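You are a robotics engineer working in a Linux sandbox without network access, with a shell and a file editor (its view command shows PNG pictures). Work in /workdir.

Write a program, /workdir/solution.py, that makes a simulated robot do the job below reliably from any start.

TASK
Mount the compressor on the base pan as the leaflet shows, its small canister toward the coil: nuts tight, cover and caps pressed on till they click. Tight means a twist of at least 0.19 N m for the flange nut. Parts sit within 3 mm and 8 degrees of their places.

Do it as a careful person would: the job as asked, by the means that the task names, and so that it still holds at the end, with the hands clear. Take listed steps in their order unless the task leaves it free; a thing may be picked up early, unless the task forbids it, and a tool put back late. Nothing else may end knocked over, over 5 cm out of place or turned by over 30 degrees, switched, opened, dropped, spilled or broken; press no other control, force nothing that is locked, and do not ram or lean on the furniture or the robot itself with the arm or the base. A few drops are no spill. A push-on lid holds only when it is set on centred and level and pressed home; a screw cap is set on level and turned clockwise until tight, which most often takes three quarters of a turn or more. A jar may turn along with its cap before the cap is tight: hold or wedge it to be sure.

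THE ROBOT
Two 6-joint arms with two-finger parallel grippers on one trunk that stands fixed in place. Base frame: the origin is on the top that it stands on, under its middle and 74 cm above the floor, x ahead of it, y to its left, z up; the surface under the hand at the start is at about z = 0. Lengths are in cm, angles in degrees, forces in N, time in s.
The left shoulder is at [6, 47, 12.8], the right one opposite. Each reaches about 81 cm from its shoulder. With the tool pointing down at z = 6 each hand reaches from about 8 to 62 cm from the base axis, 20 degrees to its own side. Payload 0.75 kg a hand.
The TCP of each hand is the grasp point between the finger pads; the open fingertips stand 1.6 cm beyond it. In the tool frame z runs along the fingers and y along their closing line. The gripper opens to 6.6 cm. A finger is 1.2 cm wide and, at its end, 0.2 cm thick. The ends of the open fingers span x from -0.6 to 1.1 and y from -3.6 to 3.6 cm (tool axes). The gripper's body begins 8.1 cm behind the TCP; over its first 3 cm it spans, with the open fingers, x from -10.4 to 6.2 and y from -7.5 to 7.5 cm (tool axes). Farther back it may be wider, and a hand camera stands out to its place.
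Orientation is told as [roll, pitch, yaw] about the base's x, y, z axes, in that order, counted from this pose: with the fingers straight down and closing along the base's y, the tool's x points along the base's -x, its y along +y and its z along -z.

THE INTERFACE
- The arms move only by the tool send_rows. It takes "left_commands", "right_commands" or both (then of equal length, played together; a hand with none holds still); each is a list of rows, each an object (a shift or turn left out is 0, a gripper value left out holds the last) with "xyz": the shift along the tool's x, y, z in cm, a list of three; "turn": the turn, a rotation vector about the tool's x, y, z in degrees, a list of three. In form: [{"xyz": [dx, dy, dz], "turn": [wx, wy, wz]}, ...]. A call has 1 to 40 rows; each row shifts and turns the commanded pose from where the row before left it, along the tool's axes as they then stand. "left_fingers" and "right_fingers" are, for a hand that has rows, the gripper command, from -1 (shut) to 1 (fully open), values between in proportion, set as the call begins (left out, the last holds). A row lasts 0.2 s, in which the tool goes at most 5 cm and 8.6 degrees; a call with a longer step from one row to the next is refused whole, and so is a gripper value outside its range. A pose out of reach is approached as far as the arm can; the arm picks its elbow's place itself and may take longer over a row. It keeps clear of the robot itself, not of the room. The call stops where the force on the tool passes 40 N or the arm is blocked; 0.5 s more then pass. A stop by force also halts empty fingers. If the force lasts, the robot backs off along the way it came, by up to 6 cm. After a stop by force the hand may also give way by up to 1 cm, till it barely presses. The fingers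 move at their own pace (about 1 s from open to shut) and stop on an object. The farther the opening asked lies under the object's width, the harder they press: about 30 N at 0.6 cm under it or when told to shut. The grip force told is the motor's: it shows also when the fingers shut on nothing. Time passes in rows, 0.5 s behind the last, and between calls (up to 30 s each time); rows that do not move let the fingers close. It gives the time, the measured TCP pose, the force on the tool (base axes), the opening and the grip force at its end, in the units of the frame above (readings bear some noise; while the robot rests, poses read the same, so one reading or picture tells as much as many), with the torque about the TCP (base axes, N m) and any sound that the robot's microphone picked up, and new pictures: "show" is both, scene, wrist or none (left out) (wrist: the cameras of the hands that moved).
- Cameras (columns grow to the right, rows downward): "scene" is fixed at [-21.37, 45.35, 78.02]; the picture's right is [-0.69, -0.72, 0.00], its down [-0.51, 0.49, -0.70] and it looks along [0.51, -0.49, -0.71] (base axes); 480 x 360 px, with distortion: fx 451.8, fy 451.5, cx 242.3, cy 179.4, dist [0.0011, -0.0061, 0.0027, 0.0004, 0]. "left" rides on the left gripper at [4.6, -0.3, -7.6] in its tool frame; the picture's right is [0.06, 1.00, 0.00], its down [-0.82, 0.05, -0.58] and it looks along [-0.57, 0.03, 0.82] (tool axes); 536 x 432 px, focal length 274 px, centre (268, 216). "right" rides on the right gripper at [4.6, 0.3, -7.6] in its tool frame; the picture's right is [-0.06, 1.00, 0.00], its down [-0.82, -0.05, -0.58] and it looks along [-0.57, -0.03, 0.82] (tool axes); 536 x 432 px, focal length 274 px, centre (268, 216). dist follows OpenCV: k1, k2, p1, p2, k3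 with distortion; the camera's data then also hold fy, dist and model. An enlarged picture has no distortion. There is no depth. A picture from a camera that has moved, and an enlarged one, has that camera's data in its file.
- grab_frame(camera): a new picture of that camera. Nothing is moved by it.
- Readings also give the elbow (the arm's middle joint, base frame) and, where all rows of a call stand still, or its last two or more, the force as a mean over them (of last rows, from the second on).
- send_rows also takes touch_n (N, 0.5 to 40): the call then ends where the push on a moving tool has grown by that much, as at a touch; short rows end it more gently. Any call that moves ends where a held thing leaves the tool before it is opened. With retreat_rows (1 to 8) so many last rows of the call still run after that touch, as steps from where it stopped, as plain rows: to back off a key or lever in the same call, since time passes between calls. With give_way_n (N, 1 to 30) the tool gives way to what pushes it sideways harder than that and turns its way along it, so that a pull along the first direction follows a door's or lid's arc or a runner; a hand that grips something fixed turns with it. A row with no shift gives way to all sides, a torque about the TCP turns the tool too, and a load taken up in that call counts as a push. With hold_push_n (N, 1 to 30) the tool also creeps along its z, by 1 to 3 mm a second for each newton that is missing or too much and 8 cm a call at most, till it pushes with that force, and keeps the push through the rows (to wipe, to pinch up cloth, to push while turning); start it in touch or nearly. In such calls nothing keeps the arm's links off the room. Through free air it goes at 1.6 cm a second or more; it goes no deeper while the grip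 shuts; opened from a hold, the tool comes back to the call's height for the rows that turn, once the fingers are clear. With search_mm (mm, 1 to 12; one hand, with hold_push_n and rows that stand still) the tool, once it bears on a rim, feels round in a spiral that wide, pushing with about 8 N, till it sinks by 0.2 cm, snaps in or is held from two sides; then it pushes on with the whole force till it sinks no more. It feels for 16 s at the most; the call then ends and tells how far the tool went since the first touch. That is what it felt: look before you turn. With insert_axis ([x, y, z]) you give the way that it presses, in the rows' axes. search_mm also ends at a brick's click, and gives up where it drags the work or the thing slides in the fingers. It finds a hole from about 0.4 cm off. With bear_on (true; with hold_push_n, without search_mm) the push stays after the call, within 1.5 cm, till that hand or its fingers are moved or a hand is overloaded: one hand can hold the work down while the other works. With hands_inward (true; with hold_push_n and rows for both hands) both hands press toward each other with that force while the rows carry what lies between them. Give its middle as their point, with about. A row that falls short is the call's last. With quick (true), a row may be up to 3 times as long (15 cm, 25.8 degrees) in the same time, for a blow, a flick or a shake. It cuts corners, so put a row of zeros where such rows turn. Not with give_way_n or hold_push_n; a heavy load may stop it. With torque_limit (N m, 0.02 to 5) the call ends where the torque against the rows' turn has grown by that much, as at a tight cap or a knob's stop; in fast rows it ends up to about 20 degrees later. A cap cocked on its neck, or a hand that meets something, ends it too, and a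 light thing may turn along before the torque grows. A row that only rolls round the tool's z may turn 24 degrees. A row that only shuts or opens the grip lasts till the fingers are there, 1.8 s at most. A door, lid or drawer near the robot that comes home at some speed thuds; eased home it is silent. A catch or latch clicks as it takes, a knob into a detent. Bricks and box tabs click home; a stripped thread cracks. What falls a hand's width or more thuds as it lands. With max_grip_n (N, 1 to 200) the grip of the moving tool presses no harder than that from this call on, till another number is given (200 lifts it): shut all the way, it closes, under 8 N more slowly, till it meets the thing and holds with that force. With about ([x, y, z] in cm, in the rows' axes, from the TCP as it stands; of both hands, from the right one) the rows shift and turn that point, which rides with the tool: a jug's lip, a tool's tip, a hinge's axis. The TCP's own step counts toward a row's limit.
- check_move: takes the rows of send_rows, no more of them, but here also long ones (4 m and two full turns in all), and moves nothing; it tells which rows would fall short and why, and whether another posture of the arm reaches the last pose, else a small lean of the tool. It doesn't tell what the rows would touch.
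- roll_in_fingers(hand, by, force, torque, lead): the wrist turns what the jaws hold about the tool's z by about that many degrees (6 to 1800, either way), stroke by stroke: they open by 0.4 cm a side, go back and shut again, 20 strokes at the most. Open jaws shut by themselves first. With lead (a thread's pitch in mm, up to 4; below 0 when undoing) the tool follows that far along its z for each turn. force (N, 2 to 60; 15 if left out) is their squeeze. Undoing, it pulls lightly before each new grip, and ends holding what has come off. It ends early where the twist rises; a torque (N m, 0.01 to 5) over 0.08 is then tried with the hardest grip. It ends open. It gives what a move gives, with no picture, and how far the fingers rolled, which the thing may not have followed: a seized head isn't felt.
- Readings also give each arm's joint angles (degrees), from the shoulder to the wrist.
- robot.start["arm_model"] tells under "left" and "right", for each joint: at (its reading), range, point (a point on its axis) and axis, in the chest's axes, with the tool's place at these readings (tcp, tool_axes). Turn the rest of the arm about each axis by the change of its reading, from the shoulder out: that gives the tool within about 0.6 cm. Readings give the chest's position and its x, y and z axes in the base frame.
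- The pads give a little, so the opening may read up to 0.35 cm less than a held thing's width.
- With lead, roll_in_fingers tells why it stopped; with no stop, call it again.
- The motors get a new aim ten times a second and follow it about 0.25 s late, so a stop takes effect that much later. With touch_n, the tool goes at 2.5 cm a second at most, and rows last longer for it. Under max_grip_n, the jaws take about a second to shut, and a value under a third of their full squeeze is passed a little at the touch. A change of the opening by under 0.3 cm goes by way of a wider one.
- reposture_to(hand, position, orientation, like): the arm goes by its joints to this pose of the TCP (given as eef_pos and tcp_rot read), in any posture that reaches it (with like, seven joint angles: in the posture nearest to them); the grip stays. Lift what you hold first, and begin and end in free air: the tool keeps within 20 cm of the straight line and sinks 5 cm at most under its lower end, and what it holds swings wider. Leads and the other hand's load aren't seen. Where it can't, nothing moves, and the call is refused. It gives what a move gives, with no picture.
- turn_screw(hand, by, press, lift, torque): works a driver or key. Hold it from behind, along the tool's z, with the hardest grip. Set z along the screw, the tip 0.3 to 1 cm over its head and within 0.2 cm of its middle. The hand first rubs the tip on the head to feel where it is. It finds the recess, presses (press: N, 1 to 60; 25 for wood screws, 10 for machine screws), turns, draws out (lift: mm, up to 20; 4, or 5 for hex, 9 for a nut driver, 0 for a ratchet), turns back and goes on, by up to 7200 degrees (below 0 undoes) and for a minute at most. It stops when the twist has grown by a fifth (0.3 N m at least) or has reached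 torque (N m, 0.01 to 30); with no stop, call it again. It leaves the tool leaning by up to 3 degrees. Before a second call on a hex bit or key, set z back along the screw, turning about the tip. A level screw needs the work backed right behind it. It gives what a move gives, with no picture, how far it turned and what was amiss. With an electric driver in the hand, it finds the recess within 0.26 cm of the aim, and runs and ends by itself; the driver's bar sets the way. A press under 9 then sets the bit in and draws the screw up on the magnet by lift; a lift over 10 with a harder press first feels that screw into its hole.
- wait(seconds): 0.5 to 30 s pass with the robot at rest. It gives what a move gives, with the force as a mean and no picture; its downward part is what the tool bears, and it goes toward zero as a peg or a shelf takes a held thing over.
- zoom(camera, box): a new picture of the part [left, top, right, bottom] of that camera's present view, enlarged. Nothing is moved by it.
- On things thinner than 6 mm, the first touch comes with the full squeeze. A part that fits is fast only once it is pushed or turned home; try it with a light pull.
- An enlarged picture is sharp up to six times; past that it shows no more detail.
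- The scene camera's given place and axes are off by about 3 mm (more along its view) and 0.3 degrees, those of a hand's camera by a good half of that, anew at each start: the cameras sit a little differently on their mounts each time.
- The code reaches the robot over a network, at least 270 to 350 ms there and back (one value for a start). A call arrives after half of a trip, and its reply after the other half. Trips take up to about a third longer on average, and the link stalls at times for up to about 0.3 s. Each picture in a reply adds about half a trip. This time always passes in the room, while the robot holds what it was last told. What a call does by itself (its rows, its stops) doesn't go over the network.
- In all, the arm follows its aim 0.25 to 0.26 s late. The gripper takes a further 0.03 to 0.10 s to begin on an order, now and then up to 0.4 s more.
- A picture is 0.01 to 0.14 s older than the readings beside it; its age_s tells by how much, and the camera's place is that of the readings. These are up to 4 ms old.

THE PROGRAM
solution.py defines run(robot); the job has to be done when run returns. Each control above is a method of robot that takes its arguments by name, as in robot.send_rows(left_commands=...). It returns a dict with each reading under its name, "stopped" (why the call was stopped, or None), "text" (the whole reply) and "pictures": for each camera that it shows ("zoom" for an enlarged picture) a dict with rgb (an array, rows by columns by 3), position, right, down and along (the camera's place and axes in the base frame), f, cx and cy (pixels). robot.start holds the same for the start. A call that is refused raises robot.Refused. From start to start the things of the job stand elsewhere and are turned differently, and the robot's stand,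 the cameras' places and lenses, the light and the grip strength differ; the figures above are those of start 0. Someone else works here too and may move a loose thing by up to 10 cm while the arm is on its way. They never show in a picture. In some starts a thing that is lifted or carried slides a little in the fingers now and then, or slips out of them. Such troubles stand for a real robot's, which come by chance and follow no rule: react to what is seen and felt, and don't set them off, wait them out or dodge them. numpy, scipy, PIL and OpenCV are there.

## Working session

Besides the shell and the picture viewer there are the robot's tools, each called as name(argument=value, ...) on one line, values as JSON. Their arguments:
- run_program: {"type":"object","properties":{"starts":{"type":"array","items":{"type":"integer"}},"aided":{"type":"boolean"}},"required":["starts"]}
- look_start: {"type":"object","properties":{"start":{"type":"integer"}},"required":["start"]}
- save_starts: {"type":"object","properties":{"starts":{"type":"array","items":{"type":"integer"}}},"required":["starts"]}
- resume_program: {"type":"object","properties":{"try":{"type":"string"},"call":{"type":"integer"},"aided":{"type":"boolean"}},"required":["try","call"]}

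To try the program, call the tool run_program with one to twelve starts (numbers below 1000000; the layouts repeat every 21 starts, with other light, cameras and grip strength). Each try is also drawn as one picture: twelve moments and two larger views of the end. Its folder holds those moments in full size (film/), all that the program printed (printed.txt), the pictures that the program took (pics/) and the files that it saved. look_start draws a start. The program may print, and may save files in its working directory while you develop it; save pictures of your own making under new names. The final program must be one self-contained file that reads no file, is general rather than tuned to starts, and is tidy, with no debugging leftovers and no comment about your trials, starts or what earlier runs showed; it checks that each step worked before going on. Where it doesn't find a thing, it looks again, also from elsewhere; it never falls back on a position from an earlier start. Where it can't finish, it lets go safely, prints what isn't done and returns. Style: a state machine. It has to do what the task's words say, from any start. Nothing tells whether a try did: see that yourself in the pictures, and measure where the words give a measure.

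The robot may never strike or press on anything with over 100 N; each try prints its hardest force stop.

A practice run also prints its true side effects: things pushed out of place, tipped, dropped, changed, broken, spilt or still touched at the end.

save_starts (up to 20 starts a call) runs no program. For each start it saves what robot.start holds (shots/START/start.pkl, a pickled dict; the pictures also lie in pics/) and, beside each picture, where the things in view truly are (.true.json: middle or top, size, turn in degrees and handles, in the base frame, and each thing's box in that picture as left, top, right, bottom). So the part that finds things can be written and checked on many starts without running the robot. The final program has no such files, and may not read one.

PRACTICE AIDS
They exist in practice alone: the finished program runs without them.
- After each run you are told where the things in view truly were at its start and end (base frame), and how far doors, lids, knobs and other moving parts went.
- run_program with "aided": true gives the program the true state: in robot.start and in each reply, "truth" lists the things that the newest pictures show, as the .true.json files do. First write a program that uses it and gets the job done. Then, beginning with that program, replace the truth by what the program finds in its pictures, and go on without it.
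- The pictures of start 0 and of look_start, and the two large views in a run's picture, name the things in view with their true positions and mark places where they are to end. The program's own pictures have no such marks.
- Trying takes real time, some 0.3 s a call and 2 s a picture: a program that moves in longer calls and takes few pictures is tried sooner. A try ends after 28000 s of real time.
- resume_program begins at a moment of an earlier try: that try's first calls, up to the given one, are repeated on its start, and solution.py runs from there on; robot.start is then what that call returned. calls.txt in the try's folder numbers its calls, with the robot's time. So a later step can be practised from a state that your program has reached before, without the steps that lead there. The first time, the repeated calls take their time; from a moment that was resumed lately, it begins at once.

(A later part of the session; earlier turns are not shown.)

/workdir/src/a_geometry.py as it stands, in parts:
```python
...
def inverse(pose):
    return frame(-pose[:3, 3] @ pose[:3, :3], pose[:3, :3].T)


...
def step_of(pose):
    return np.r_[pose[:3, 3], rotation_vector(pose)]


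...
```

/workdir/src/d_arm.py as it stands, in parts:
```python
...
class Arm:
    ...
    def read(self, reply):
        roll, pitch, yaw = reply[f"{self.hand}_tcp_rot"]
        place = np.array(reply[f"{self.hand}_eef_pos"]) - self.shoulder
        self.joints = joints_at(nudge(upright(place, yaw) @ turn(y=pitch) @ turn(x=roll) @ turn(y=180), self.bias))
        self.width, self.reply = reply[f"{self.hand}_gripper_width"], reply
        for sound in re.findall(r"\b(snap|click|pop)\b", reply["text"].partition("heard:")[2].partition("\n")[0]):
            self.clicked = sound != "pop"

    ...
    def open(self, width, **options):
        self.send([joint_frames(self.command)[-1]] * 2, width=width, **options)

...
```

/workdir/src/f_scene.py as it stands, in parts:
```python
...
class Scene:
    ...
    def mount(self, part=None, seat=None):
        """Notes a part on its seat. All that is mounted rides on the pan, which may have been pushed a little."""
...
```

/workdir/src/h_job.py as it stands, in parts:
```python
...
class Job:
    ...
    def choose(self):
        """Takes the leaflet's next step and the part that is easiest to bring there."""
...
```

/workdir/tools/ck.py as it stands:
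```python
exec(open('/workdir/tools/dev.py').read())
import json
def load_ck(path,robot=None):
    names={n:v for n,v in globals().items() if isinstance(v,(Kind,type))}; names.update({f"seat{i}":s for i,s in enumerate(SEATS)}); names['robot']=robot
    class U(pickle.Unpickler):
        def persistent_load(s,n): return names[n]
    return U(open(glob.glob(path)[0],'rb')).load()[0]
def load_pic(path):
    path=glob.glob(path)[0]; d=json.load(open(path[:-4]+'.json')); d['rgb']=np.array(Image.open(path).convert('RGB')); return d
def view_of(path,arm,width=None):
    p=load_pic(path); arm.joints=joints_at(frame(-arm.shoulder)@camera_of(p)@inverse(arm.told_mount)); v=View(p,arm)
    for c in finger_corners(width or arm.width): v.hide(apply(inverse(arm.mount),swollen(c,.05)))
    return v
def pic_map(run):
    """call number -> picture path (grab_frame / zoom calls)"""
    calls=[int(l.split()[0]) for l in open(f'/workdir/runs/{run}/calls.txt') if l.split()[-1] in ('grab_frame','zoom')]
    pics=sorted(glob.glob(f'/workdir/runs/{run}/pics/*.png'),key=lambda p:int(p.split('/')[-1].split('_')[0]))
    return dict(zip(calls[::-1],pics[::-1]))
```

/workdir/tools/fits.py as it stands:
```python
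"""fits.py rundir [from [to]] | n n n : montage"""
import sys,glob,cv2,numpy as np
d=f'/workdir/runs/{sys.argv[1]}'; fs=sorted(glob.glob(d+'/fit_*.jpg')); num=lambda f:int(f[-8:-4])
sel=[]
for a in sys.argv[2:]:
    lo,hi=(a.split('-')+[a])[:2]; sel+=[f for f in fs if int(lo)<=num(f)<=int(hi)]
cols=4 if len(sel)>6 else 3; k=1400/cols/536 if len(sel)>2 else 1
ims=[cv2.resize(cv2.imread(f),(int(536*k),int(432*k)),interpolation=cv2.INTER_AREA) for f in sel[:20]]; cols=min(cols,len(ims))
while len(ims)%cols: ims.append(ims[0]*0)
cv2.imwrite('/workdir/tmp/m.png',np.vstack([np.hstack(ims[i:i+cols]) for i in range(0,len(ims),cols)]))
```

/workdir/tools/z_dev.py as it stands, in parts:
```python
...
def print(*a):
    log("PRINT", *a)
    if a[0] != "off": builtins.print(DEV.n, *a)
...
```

```bash
cd /workdir && W=150 tools/lg 042_start10 1053 1094 | grep -v STATE; echo; W=150 tools/lg 042_start0 1128 1215 | grep -v -E "STATE (carry|align|insert|recover|choose)" | awk 'NR<=24'; python3 tools/fits.py 042_start10 4 1055-1070
```

```text
[1053] fit terminal cover q0.87 s1.00 at[33.61 18.39 0.07] yaw86.9 tilt1.0 truth[34.3, 18.3, 1.2] yaw-4.0 tilt0 err[-0.7 0.11 0.07]
[1056] fit terminal cover q0.77 s1.00 at[33.77 18.35 2.76] yaw87.5 tilt1.8 truth[34.5, 18.2, 4.0] yaw-4.0 tilt0 err[-0.77 0.16 -0.04]
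[1060] fit landmark q0.92 s0.65 at[28.17 -5.38 2.55] yaw-1.3 tilt0.4 
[1062] fit terminal cover q0.79 s1.00 at[30.89 -5.49 14.06] yaw178.9 tilt0.7 truth[31.3, -5.5, 15.1] yaw88.0 tilt2 err[-0.41 0.03 0.16]
[1065] lower 2 miss [-1.74 -0.51 -0.86] lead [-0.55 -0.64 1.06 0.01 -0.59 -0.45]
[1074] lower 9 miss [-1.58 -0.46 -0.77] lead [-1.12 -0.26 1.06 -0.54 -0.42 -0.25]
[1074] PRINT terminal cover, insert: the part does not go onto its seat
[1078] fit terminal cover q0.97 s1.00 at[27.02 -5.76 15.69] yaw179.2 tilt2.3 truth[27.4, -5.8, 16.7] yaw89.0 tilt3 err[-0.39 0.09 0.19]
[1081] fit landmark q0.92 s0.67 at[27.87 -5.37 2.55] yaw-1.2 tilt0.2 
[1083] fit terminal cover q0.87 s1.00 at[30.62 -5.6 14.55] yaw179.2 tilt0.5 truth[31.0, -5.7, 15.6] yaw89.0 tilt1 err[-0.38 0.11 0.15]
[1090] lower 6 miss [-1.67 -0.64 0.03] lead [-0.5 -0.18 0.29 -0.26 -0.12 -0.35]
[1093] lower 3 miss [-1.67 -0.62 -0.77] lead [-0.53 -0.44 1.07 -0.03 -0.55 -0.33]
[1093] PRINT terminal cover, insert: the part does not go onto its seat

[1130] fit landmark q0.74 s0.61 at[29.16 0.87 2.24] yaw-0.1 tilt0.4 
[1132] fit terminal cover q0.79 s1.00 at[31.17 0.89 14.54] yaw179.8 tilt0.9 truth[31.5, 0.7, 15.8] yaw-90.0 tilt2 err[-0.35 0.21 -0.06]
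[1141] lower 8 miss [-1.09 -0.54 -0.07] lead [-0.96 0.09 0.43 -0.58 -0.17 -0.14]
[1144] lower 3 miss [-1.08 -0.48 -0.88] lead [-0.56 -0.32 0.89 -0.09 -0.28 -0.22]
[1144] PRINT terminal cover, insert: the part does not go onto its seat
[1148] fit terminal cover q0.80 s1.00 at[29.22 1.28 14.83] yaw-178.3 tilt1.7 truth[29.6, 1.0, 16.1] yaw-88.0 tilt1 err[-0.41 0.29 -0.07]
[1151] fit landmark q0.95 s0.57 at[28.13 0.86 2.33] yaw-0.3 tilt0.2 
[1153] fit terminal cover q0.74 s1.00 at[23.98 0.11 14.77] yaw-2.4 tilt1.2 truth[24.2, -0.1, 16.0] yaw88.0 tilt2 err[-0.2 0.21 -0.03]
[1153] fit terminal cover q0.71 s1.00 at[23.97 0.08 14.65] yaw-2.4 tilt2.6 truth[24.2, -0.1, 16.0] yaw88.0 tilt2 err[-0.28 0.19 -0.15]
[1156] fit landmark q0.97 s0.57 at[28.18 0.85 2.34] yaw-0.3 tilt0.1 
[1158] fit terminal cover q0.83 s1.00 at[23.91 0.11 14.89] yaw-0.5 tilt0.2 truth[24.2, -0.1, 16.1] yaw89.0 tilt3 err[-0.29 0.22 -0.01]
[1163] lower 4 miss [-0.04 0.03 -0.02] lead [-0.34 -0.34 0.8 0.05 -0.29 -0.21]
[1167] lower 4 miss [0.01 -0.03 0.01] lead [-0.28 -0.21 0.25 0.01 -0.04 -0.21]
[1172] !! ['heard: snap']
[1172] lower 5 miss [0.02 -0.04 -0.04] lead [-0.28 -0.18 1.19 0.01 -0.78 -0.06]
[1172] STATE press terminal cover left w4.79
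[1173] push [-0. -0. -8.] at [27.57 0.91 11.52] F [-0.4, 1.5, 11.0] lead [0.03 1.62 1.24 -0.23 0.02 0.04]
[1173] STATE release terminal cover left w4.79
[1175] !! ['heard: pop']
[1176] STATE check terminal cover left w6.28
[1179] PRINT terminal cover, check: the part is not on its seat
[1182] STATE approach terminal cover left w6.58 cost0.7 stroke0.0 lean10 to seat8
[1186] fit terminal cover q0.83 s0.78 at[27.47 0.91 11.27] yaw-0.0 tilt0.6 truth[27.8, 0.7, 12.7] yaw90.0 tilt0 err[-0.33 0.22 -0.23]
[1186] STATE grasp terminal cover left w6.58 cost0.8 stroke0.0 lean10 to seat8
```

View /workdir/tmp/m.png

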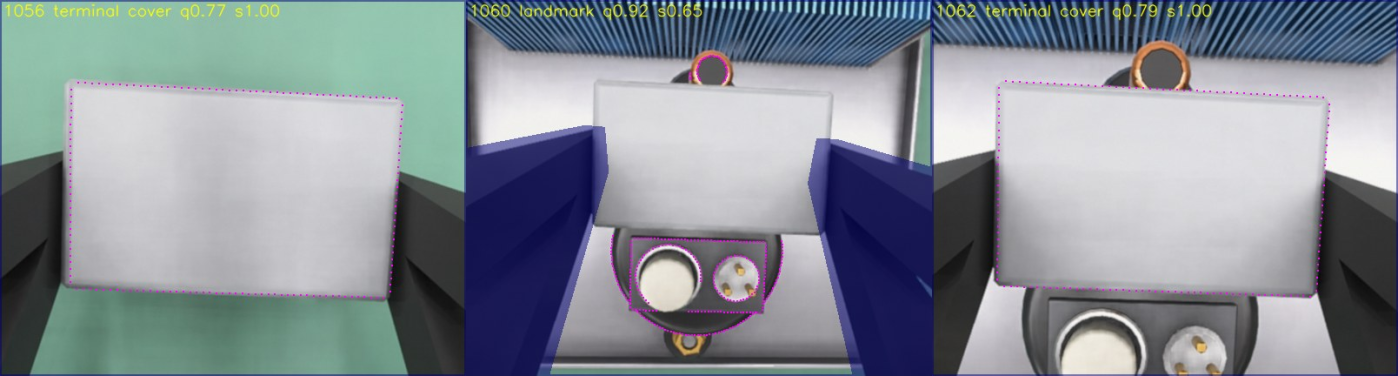

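```bash
cd /workdir && tools/mv 042_start0 1171 1176 | grep -v glide | cut -c1-170; tools/mv 042_start15 $(grep -m1 "STATE press" runs/042_start15/log.txt | sed -E 's/\[([0-9]+).*/\1/' | awk '{print $1, $1+4}') | grep -v glide | cut -c1-170; grep -c "heard: pop" runs/042_*/log.txt | tr '\n' ' '; grep -h "heard" runs/042_*/log.txt | sed -E 's/.*heard: ([a-z, ]+).*/\1/' | sort | uniq -c; W=140 tools/lg 042_start13 560 590 | grep -v -E "STATE (carry|align|insert|recover|choose)"| head -12;  W=140 tools/lg 042_start17 222 242 | grep -v STATE;  W=140 tools/lg 042_start18 66 81 | grep -v STATE; grep -c "push" runs/042_*/log.txt | tr '\n' ' '
```

```text
1171 l rows1 [0.02 0. 0.32 0. 0. 0. ] pos[27.49 1.54 14.52] F[4.7 -9.0 5.1] T[0.12 0.1 0.01] w4.79 g29.4
1172 l rows1 [0.01 0. 0.16 0. 0. 0. ] pos[27.51 1.56 14.47] F[5.8 -8.0 6.1] T[0.11 0.3 -0.03] w4.79 g29.8 None ['heard: snap']
1173 l rows3 [0.17 -0.32 1.6 2.4 -1.2 -0.3 ] pos[27.52 1.56 14.45] F[-0.4 1.5 11.0] T[-0.31 0.05 -0.14] w4.79 g29.8
1174 l rows3 [0.09 0.36 -2.08 -2.5 1.4 0.2 ] pos[27.53 1.56 14.45] F[-1.5 3.8 -4.0] T[-0.16 0.25 -0.13] w4.79 g29.7
1175 l rows2 [0. 0. 0. 0. 0. 0.] {'left_fingers': 0.893939393939394} pos[27.56 1.55 14.46] F[-0.9 2.4 -2.8] T[-0.06 0.01 -0.03] w6.28 g0.0 None ['heard: pop']
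1176 l rows12 [-0.01 0.22 -2.61 0.3 -0.2 0.9 ] pos[27.6 1.5 17.55] F[-6.7 11.7 -4.1] T[-0.11 -0.05 0.09] w6.28 g0.0
1044 l rows1 [-0.03 -0.03 0.29 0. 0. 0. ] pos[20.89 -5.56 14.29] F[2.0 -12.0 9.3] T[0.79 0.11 0.14] w4.79 g25.8
1045 l rows3 [-0.56 -0.44 1.54 2.5 -0.4 0.8 ] pos[20.91 -5.56 14.29] F[2.3 -10.2 15.6] T[0.57 0.04 0.23] w4.79 g25.7
1046 l rows3 [0.82 0.58 -2.24 -3.2 0.7 -0.7 ] pos[20.91 -5.53 14.3] F[-1.4 -1.1 -1.1] T[0.59 -0.17 0.08] w4.79 g25.1
1047 l rows2 [0. 0. 0. 0. 0. 0.] {'left_fingers': 0.893939393939394} pos[20.9 -5.57 14.31] F[0.5 -0.8 0.6] T[0.11 -0.05 0.06] w6.3 g0.0
1048 l rows12 [0.64 0.41 -2.44 0.3 0. 0.8 ] pos[20.9 -5.67 17.37] F[-3.0 15.2 -4.6] T[-0.12 0.0 0.12] w6.3 g0.0
runs/042_start0/log.txt:2 runs/042_start10/log.txt:0 runs/042_start11/log.txt:0 runs/042_start13/log.txt:0 runs/042_start15/log.txt:0 runs/042_start16/log.txt:0 runs/042_start17/log.txt:0 runs/042_start18/log.txt:0 runs/042_start19/log.txt:0 runs/042_start3/log.txt:0 runs/042_start5/log.txt:0 runs/042_start8/log.txt:0       2 pop
     26 snap
[563] fit flange nut q0.69 s1.00 at[46.14 -9.95 -0.06] yaw24.7 tilt0.1 truth[46.2, -10.4, 0.5] yaw-67.0 tilt0 err[-0.05 0.45 -0.06]
[563] STATE approach flange nut right w6.59 cost2.4 stroke0.0 lean20 to seat5
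[567] fit flange nut q0.85 s1.00 at[46.11 -9.9 -0.07] yaw24.4 tilt0.0 truth[46.2, -10.4, 0.5] yaw-67.0 tilt0 err[-0.09 0.5 -0.07]
[567] STATE grasp flange nut right w6.59 cost2.4 stroke0.0 lean20 to seat5
[571] fit flange nut q0.03 s1.00 at[46.15 -9.9 -0.01] yaw24.4 tilt0.0 truth[51.5, -15.2, 0.5] yaw-68.0 tilt0 err[-5.35 5.3 -0.01]
[571] fit flange nut q0.07 s0.77 at[45.53 -10.79 0.19] yaw24.4 tilt0.4 truth[51.5, -15.2, 0.5] yaw-68.0 tilt0 err[-5.97 4.41 0.19]
[571] PRINT flange nut, grasp: the part is not under the hand
[574] STATE approach flange nut right w4.0 cost2.4 stroke0.0 lean20 to seat5
[578] fit flange nut q0.02 s1.00 at[46.15 -9.9 -0.01] yaw24.4 tilt0.0 truth[51.5, -15.2, 0.5] yaw-68.0 tilt0 err[-5.35 5.3 -0.01]
[578] fit flange nut q0.02 s1.00 at[46.22 -9.97 -0. ] yaw24.4 tilt0.0 truth[51.5, -15.2, 0.5] yaw-68.0 tilt0 err[-5.28 5.23 -0. ]
[581] fit flange nut q0.01 s1.00 at[46.15 -9.9 -0.01] yaw24.4 tilt0.0 truth[51.5, -15.2, 0.5] yaw-68.0 tilt0 err[-5.35 5.3 -0.01]
[581] fit flange nut q0.01 s1.00 at[46.15 -9.96 0. ] yaw24.4 tilt0.0 truth[51.5, -15.2, 0.5] yaw-68.0 tilt0 err[-5.35 5.24 0. ]
[223] fit landmark q0.70 s0.54 at[30.87 -0.44 0.42] yaw-0.4 tilt0.4 
[225] fit compressor q0.58 s0.81 at[26.01 -2.62 4.18] yaw-0.8 tilt1.2 truth[25.8, -2.5, 10.7] yaw-90.0 tilt1 err[0.24 -0.25 -0.12]
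[225] fit compressor q0.54 s0.81 at[26. -2.64 4.18] yaw-0.6 tilt1.5 truth[25.8, -2.5, 10.7] yaw-90.0 tilt1 err[0.3 -0.28 -0.12]
[228] fit landmark q0.77 s0.52 at[30.81 -0.27 0.07] yaw-0.3 tilt0.0 
[230] fit compressor q0.58 s0.81 at[26.19 -2.43 4.3 ] yaw-0.1 tilt0.5 truth[26.0, -2.1, 10.9] yaw-89.0 tilt1 err[0.21 -0.28 -0.2 ]
[230] fit compressor q0.60 s0.80 at[26.16 -2.45 4.31] yaw-0.3 tilt0.6 truth[26.0, -2.1, 10.9] yaw-89.0 tilt1 err[0.2 -0.29 -0.19]
[236] lower 5 miss [-0.03 0.02 -0.03] lead [-0.06 -0.84 0.45 -0.13 -0.04 -0.15]
[241] lower 5 miss [-0.05 0.1 -0.4 ] lead [-0.07 -0.39 0.84 -0.09 -0.41 -0.1 ]
[241] PRINT compressor, insert: the part does not go onto its seat
[68] fit landmark q0.90 s1.00 at[30.88 -9.39 0.29] yaw0.4 tilt0.3 
[70] fit grommet q0.80 s0.75 at[33.15 -6.12 4.23] yaw-74.7 tilt0.2 truth[33.4, -6.8, 4.9] yaw-159.0 tilt1 err[-0.25 0.68 0.13]
[76] lower 5 miss [0.06 -0.06 0.07] lead [-0.34 0.83 0.15 0.15 -0.06 -0.36]
[80] lower 4 miss [-0.01 -0.1 -0.51] lead [-0.36 1.02 1.32 0.07 -0.77 -0.32]
[80] PRINT grommet, insert: the part does not go onto its seat
runs/042_start0/log.txt:4 runs/042_start10/log.txt:0 runs/042_start11/log.txt:0 runs/042_start13/log.txt:4 runs/042_start15/log.txt:3 runs/042_start16/log.txt:3 runs/042_start17/log.txt:3 runs/042_start18/log.txt:0 runs/042_start19/log.txt:3 runs/042_start3/log.txt:0 runs/042_start5/log.txt:3 runs/042_start8/log.txt:3 
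```

```bash
cd /workdir && W=140 tools/lg 042_start0 1186 1225 | grep -E "heard|push|STATE (grasp|carry|release|check)"; grep -h "^ *[0-9]* .*heard" runs/042_start0/moves.txt | cut -c1-10,150-260; grep -h -E "^\[[0-9]+ [0-9]+s\] STATE finish" runs/042_*/log.txt | cut -c1-70; for s in 13 17; do grep "STATE straddle" -A1 runs/042_start$s/log.txt | grep -o "truth\[[^]]*\]" | tr '\n' ' '; echo; done; grep "fit flange nut" runs/042_start13/log.txt | grep -o "truth\[[^]]*, 3\.[0-9]\]" | sed 's/truth//; s/, /,/g' | tr '\n' ' '
```

```text
[1186] STATE grasp terminal cover left w6.58 cost0.8 stroke0.0 lean10 to seat8
[1198] !! ['heard: snap']
[1200] STATE carry terminal cover left w4.79
[1201] !! ['heard: pop']
[1222] !! ['heard: snap']
[1223] push [-0. -0. -8.] at [27.59 0.89 11.44] F [-1.1, 2.3, 11.3] lead [0.01 1.81 0.86 -0.35 0.52 0.04]
[1223] STATE release terminal cover left w4.79
1172 t2667]
1175 t26710.0 None ['heard: pop']
1198 t2711ard: snap']
1201 t2717: pop']
1222 t2743d: snap']
1266 t2813d: snap']
1309 t2882: snap']
[1312 2889s] STATE finish red cap left w2.83  cpu603
[842 1687s] STATE finish flange nut right w2.78  cpu510
[1303 3025s] STATE finish red cap left w2.89  cpu921
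[1136 2634s] STATE finish red cap left w2.83  cpu813
[1106 2392s] STATE finish red cap left w2.8  cpu548
[1320 2977s] STATE finish red cap left w2.82  cpu966
[1095 2415s] STATE finish red cap left w2.83  cpu629
[1127 2384s] STATE finish red cap left w2.83  cpu586
[1114 2422s] STATE finish red cap left w2.79  cpu652
truth[31.9, 5.1, 3.8] truth[30.7, 6.0, 3.1] truth[22.1, 0.7, 3.8] truth[30.5, -2.7, 3.8] truth[30.2, -3.1, 3.1] 
truth[31.9, 5.0, 3.8] truth[22.4, 0.3, 3.8] truth[22.6, 0.6, 3.3] truth[22.6, 0.7, 3.1] truth[31.3, -3.5, 3.8] 
[36.8,-20.8,3.0] [13.0,-0.9,3.1] [31.9,5.1,3.8] [31.9,5.1,3.8] [31.9,5.1,3.8] [31.7,5.2,3.7] [31.6,5.2,3.6] [31.4,5.3,3.5] [31.2,5.4,3.4] [31.0,5.5,3.3] [30.9,5.5,3.2] [30.6,5.7,3.1] [30.7,6.0,3.1] [30.7,6.0,3.1] [30.6,6.0,3.1] [30.5,6.1,3.1] [30.4,6.3,3.1] [30.4,6.3,3.1] [30.4,6.3,3.1] [30.3,6.4,3.1] [30.3,6.4,3.1] [30.3,6.4,3.1] [28.5,-33.5,3.1] [22.1,0.7,3.8] [22.1,0.7,3.8] [22.1,0.7,3.8] [22.0,1.0,3.7] [21.9,1.1,3.5] [21.8,1.4,3.3] [21.8,1.5,3.2] [21.7,1.7,3.1] [21.7,1.8,3.1] [21.7,1.9,3.1] [21.8,2.0,3.1] [21.7,2.1,3.1] [21.7,2.1,3.1] [21.7,2.1,3.1] [21.7,2.1,3.1] [21.8,2.2,3.1] [21.8,2.2,3.1] [21.8,2.2,3.1] [21.8,2.3,3.1] [21.8,2.2,3.1] [21.8,2.2,3.1] [21.8,2.2,3.1] [51.5,-15.1,3.1] [30.5,-2.7,3.8] [30.5,-2.7,3.8] [30.5,-2.7,3.8] [30.5,-2.8,3.7] [30.3,-3.0,3.6] [30.3,-3.0,3.5] [30.3,-3.1,3.4] [30.2,-3.2,3.3] [30.2,-3.2,3.2] [30.2,-3.2,3.1] [30.2,-3.1,3.1] [30.2,-3.1,3.1] [30.3,-3.0,3.1] [30.3,-3.0,3.1] [30.3,-3.0,3.1] [30.3,-3.0,3.1] [30.3,-3.0,3.1] [30.3,-3.0,3.1] [30.3,-3.0,3.1] [30.3,-3.0,3.1] 
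```

```bash
cd /workdir && for r in runs/042_*; do echo -n "${r#runs/042_start}: "; for h in l r; do grep torque_limit $r/moves.txt | grep " $h rows" | sed -E 's/.* w([0-9.-]+) g.*/\1/' | awk -v h=$h '{n++; if($1>1.47)f++; else if($1>1.3)c++; else if($1<.5)m++; else if ($1<1.17) s++} END{printf "%s n%d flange%d corner%d shallow%d miss%d   ",h,n,f,c,s,m}'; done; echo; done; cat > tmp/nutz.py <<'EOF'
exec(open('/workdir/tools/ck.py').read())
for d in sorted(glob.glob('/workdir/runs/042_*')):
    job=load_ck(sorted(glob.glob(d+'/ck_*choose.pkl'))[0]); print(d.split('start')[1],[step_of(inverse(a.told_mount)@a.mount)[:3].round(2) for a in job.arms],[(a.mount[:3,3]).round(2) for a in job.arms])
EOF
python3 tmp/nutz.py | sed 's/array//g'
```

```text
0: l n77 flange0 corner15 shallow1 miss5   r n43 flange0 corner8 shallow0 miss0   
10: l n60 flange0 corner21 shallow0 miss4   r n62 flange1 corner3 shallow0 miss0   
11: l n39 flange0 corner3 shallow3 miss0   r n0 flange0 corner0 shallow0 miss0   
13: l n112 flange0 corner52 shallow0 miss1   r n57 flange0 corner16 shallow0 miss1   
15: l n58 flange0 corner13 shallow0 miss0   r n81 flange0 corner3 shallow0 miss0   
16: l n73 flange2 corner25 shallow0 miss1   r n41 flange0 corner2 shallow0 miss0   
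17: l n66 flange0 corner29 shallow0 miss0   r n106 flange0 corner40 shallow0 miss2   
18: l n0 flange0 corner0 shallow0 miss0   r n0 flange0 corner0 shallow0 miss0   
19: l n42 flange0 corner10 shallow0 miss1   r n71 flange0 corner21 shallow0 miss0   
3: l n0 flange0 corner0 shallow0 miss0   r n0 flange0 corner0 shallow0 miss0   
5: l n40 flange0 corner3 shallow1 miss0   r n88 flange0 corner45 shallow0 miss1   
8: l n73 flange0 corner22 shallow0 miss3   r n40 flange0 corner3 shallow0 miss0   
0 [([-0.08, -0.09,  0.14]), ([-0.05, -0.14,  0.01])] [([ 4.68, -0.37, -7.5 ]), ([ 4.68,  0.23, -7.5 ])]
10 [([0.  , 0.09, 0.14]), ([-0.11,  0.08, -0.  ])] [([ 4.49, -0.31, -7.62]), ([ 4.52,  0.19, -7.61])]
11 [([ 0.05, -0.14,  0.09]), ([ 0.02,  0.06, -0.09])] [([ 4.64, -0.22, -7.54]), ([ 4.7 ,  0.34, -7.67])]
13 [([ 0.07,  0.07, -0.14]), ([-0.27,  0.18,  0.07])] [([ 4.68, -0.26, -7.8 ]), ([ 4.48,  0.07, -7.61])]
15 [([0.04, 0.08, 0.03]), ([-0.  ,  0.05, -0.31])] [([ 4.6 , -0.23, -7.69]), ([ 4.73,  0.23, -7.84])]
16 [([ 0.05, -0.14,  0.27]), ([-0.14,  0.02,  0.16])] [([ 4.56, -0.24, -7.39]), ([ 4.58,  0.21, -7.44])]
17 [([-0.  , -0.04,  0.24]), ([ 0.07, -0.02, -0.04])] [([ 4.56, -0.27, -7.46]), ([ 4.65,  0.28, -7.58])]
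18 [([-0.08, -0.11, -0.21]), ([-0.07,  0.11, -0.14])] [([ 4.83, -0.36, -7.8 ]), ([ 4.68,  0.2 , -7.77])]
19 [([-0.09, -0.14, -0.11]), ([-0.04,  0.09, -0.2 ])] [([ 4.78, -0.38, -7.69]), ([ 4.73,  0.3 , -7.8 ])]
3 [([0.08, 0.05, 0.22]), ([0.05, 0.17, 0.01])] [([ 4.43, -0.19, -7.53]), ([ 4.55,  0.37, -7.65])]
5 [([ 0.04, -0.11, -0.28]), ([-0.04,  0.22,  0.17])] [([ 4.86, -0.27, -7.85]), ([ 4.43,  0.3 , -7.55])]
8 [([-0.01, -0.15,  0.52]), ([-0.03,  0.13, -0.07])] [([ 4.48, -0.31, -7.18]), ([ 4.55,  0.32, -7.67])]
```

```bash
cd /workdir && W=150 tools/lg 042_start10 250 322 | grep -E "fit|lower|STATE (grasp|carry)"; W=150 tools/lg 042_start0 799 853 | grep -E "fit|lower|STATE (grasp|carry)" | tail -9; tools/mv 042_start10 266 269 | cut -c1-150; tools/mv 042_start10 301 303 | cut -c1-150; python3 tools/fits.py 042_start10 3 297-322
```

```text
[252] fit flange nut q0.54 s1.00 at[17.62 -0.67 -0.07] yaw30.4 tilt0.1 truth[18.0, -0.7, 0.5] yaw-120.0 tilt0 err[-0.38 0.03 -0.07]
[258] fit flange nut q0.63 s1.00 at[17.67 -0.69 -0.15] yaw30.5 tilt0.2 truth[18.0, -0.7, 0.5] yaw-120.0 tilt0 err[-0.33 0.01 -0.15]
[258] STATE grasp flange nut left w6.6 cost3.0 stroke0.0 lean20 to seat4
[262] fit flange nut q0.86 s1.00 at[17.67 -0.75 -0.18] yaw30.5 tilt0.3 truth[18.0, -0.7, 0.5] yaw-120.0 tilt0 err[-0.32 -0.06 -0.18]
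[268] lower 5 miss [-0.03 -0.1 0.14] lead [-0.29 1.06 -0.24 0.01 -0.09 -0.38]
[276] fit flange nut q0.79 s1.00 at[17.67 -0.71 -0.22] yaw36.8 tilt0.3 truth[18.0, -0.6, 0.5] yaw-113.0 tilt0 err[-0.32 -0.12 -0.22]
[276] STATE grasp flange nut left w6.61 cost3.4 stroke0.0 lean20 to seat4
[280] fit flange nut q0.82 s1.00 at[17.67 -0.76 -0.12] yaw36.9 tilt0.4 truth[18.0, -0.6, 0.5] yaw-113.0 tilt0 err[-0.33 -0.16 -0.12]
[286] lower 5 miss [-0.03 0.03 0.02] lead [-0.33 0.71 0.75 -0.04 -0.39 -0.36]
[294] fit flange nut q0.80 s1.00 at[17.76 -0.58 -0.2 ] yaw42.0 tilt0.5 truth[18.1, -0.5, 0.5] yaw-108.0 tilt0 err[-0.34 -0.09 -0.2 ]
[294] STATE grasp flange nut left w6.58 cost4.0 stroke0.0 lean29 to seat4
[298] fit flange nut q0.88 s1.00 at[17.79 -0.6 -0.1 ] yaw42.1 tilt0.4 truth[18.1, -0.5, 0.5] yaw-108.0 tilt0 err[-0.31 -0.1 -0.1 ]
[302] lower 3 miss [0.02 -0.06 -0.05] lead [-0.18 0.77 0.18 -0.18 0.04 0.18]
[310] fit flange nut q0.79 s1.00 at[17.8 -0.54 -0.18] yaw44.1 tilt0.5 truth[18.1, -0.5, 0.5] yaw-106.0 tilt0 err[-0.29 -0.05 -0.18]
[310] STATE grasp flange nut left w6.58 cost4.1 stroke0.0 lean20 to seat4
[314] fit flange nut q0.80 s1.00 at[17.81 -0.59 -0.13] yaw44.1 tilt0.5 truth[18.1, -0.5, 0.5] yaw-106.0 tilt0 err[-0.29 -0.09 -0.13]
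[320] lower 5 miss [-0. 0.24 0. ] lead [-0.05 0.59 -0.25 0.02 0.06 -0.07]
[820] fit flange nut q0.61 s1.00 at[47.2 -2.94 -0.01] yaw13.4 tilt0.2 truth[47.3, -3.2, 0.5] yaw-19.0 tilt0 err[-0.1 0.27 -0.01]
[824] fit flange nut q0.73 s1.00 at[47.26 -2.97 0. ] yaw12.8 tilt0.3 truth[47.3, -3.2, 0.5] yaw-19.0 tilt0 err[-0.04 0.23 0. ]
[824] STATE grasp flange nut right w6.57 cost6.7 stroke0.0 lean-10 to [11. -5. 0.]
[828] fit flange nut q0.80 s1.00 at[47.24 -2.98 -0. ] yaw12.4 tilt0.4 truth[47.3, -3.2, 0.5] yaw-19.0 tilt0 err[-0.06 0.22 -0. ]
[832] lower 3 miss [0.07 0.07 0.19] lead [0.19 0.42 0.28 -0.06 -0.06 0.05]
[840] fit flange nut q0.65 s1.00 at[47.11 -3. -0.01] yaw0.2 tilt0.4 truth[47.1, -3.2, 0.5] yaw-35.0 tilt0 err[0.01 0.2 -0.01]
[844] fit flange nut q0.74 s1.00 at[47.08 -2.9 0.06] yaw-0.1 tilt0.4 truth[47.1, -3.2, 0.5] yaw-35.0 tilt0 err[-0.03 0.31 0.06]
[844] STATE grasp flange nut right w6.58 cost4.8 stroke0.0 lean-20 to seat6
[848] fit flange nut q0.78 s1.00 at[47.03 -2.94 0.11] yaw-0.3 tilt0.4 truth[47.1, -3.2, 0.5] yaw-35.0 tilt0 err[-0.08 0.27 0.11]
266 l rows2 [-0.33 -0.05 0.61 0. 0. 0. ] pos[17.09 -0.54 1.57] F[-0.1 -0.4 1.1] T[0.08 0.06 -0.02] w2.81 g0.2
 glide [-0.01 -0.02 -0.45] went [0.04 -0.01 -0.35 -0.3 -0.03 -0.05] lead [-0.07 0.96 -0.05 0.06 -0.05 -0.4 ]
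267 l rows1 [-0.27 -0.05 0.21 0. 0. 0. ] pos[17.07 -0.53 1.37] F[0.7 -1.8 2.2] T[0.09 0.05 -0.02] w2.81 g0.0
 glide [-0.03 -0.02 -0.27] went [-0.02 0.01 -0.2 -0.11 -0.04 0.24] lead [-0.29 1.12 -0.19 0.03 0.01 -0.32]
268 l rows1 [-0.07 0.01 0.14 0. 0. 0. ] pos[17.05 -0.48 1.16] F[0.2 1.8 2.2] T[0.11 0.06 -0.02] w2.81 g0.0
 glide [-0.02 -0.02 -0.15] went [-0.02 0.05 -0.21 0.22 0.01 -0.05] lead [-0.29 1.06 -0.24 0.01 -0.09 -0.38]
269 l rows2 [0. 0. 0. 0. 0. 0.] {'left_fingers': -1.0} pos[17.12 -0.52 1.11] F[0.2 -2.1 2.8] T[0.12 0.04 -0.03] w1.56 g26.7
301 l rows2 [-0.52 -0.11 0.79 0. 0. 0. ] pos[17.14 -0.51 1.41] F[-0.1 -1.8 2.4] T[0.12 0.07 0.0] w2.76 g0.1
 glide [-0.03 -0.03 -0.45] went [-0.04 -0.02 -0.5 -0.6 -0.29 0.28] lead [-0.24 0.58 0.28 -0.14 0.07 0.16]
302 l rows2 [-0.27 0.01 0.6 0. 0. 0. ] pos[17.09 -0.47 0.89] F[0.1 -1.7 3.8] T[0.03 0.08 -0.04] w2.75 g0.1
 glide [-0.01 -0.01 -0.45] went [-0.05 0.03 -0.52 -0.07 -0.04 -0.11] lead [-0.18 0.77 0.18 -0.18 0.04 0.18]
303 l rows2 [0. 0. 0. 0. 0. 0.] {'left_fingers': -1.0} pos[17.09 -0.45 0.88] F[0.0 3.4 3.9] T[-0.1 -0.05 -0.05] w1.59 g27.2
```

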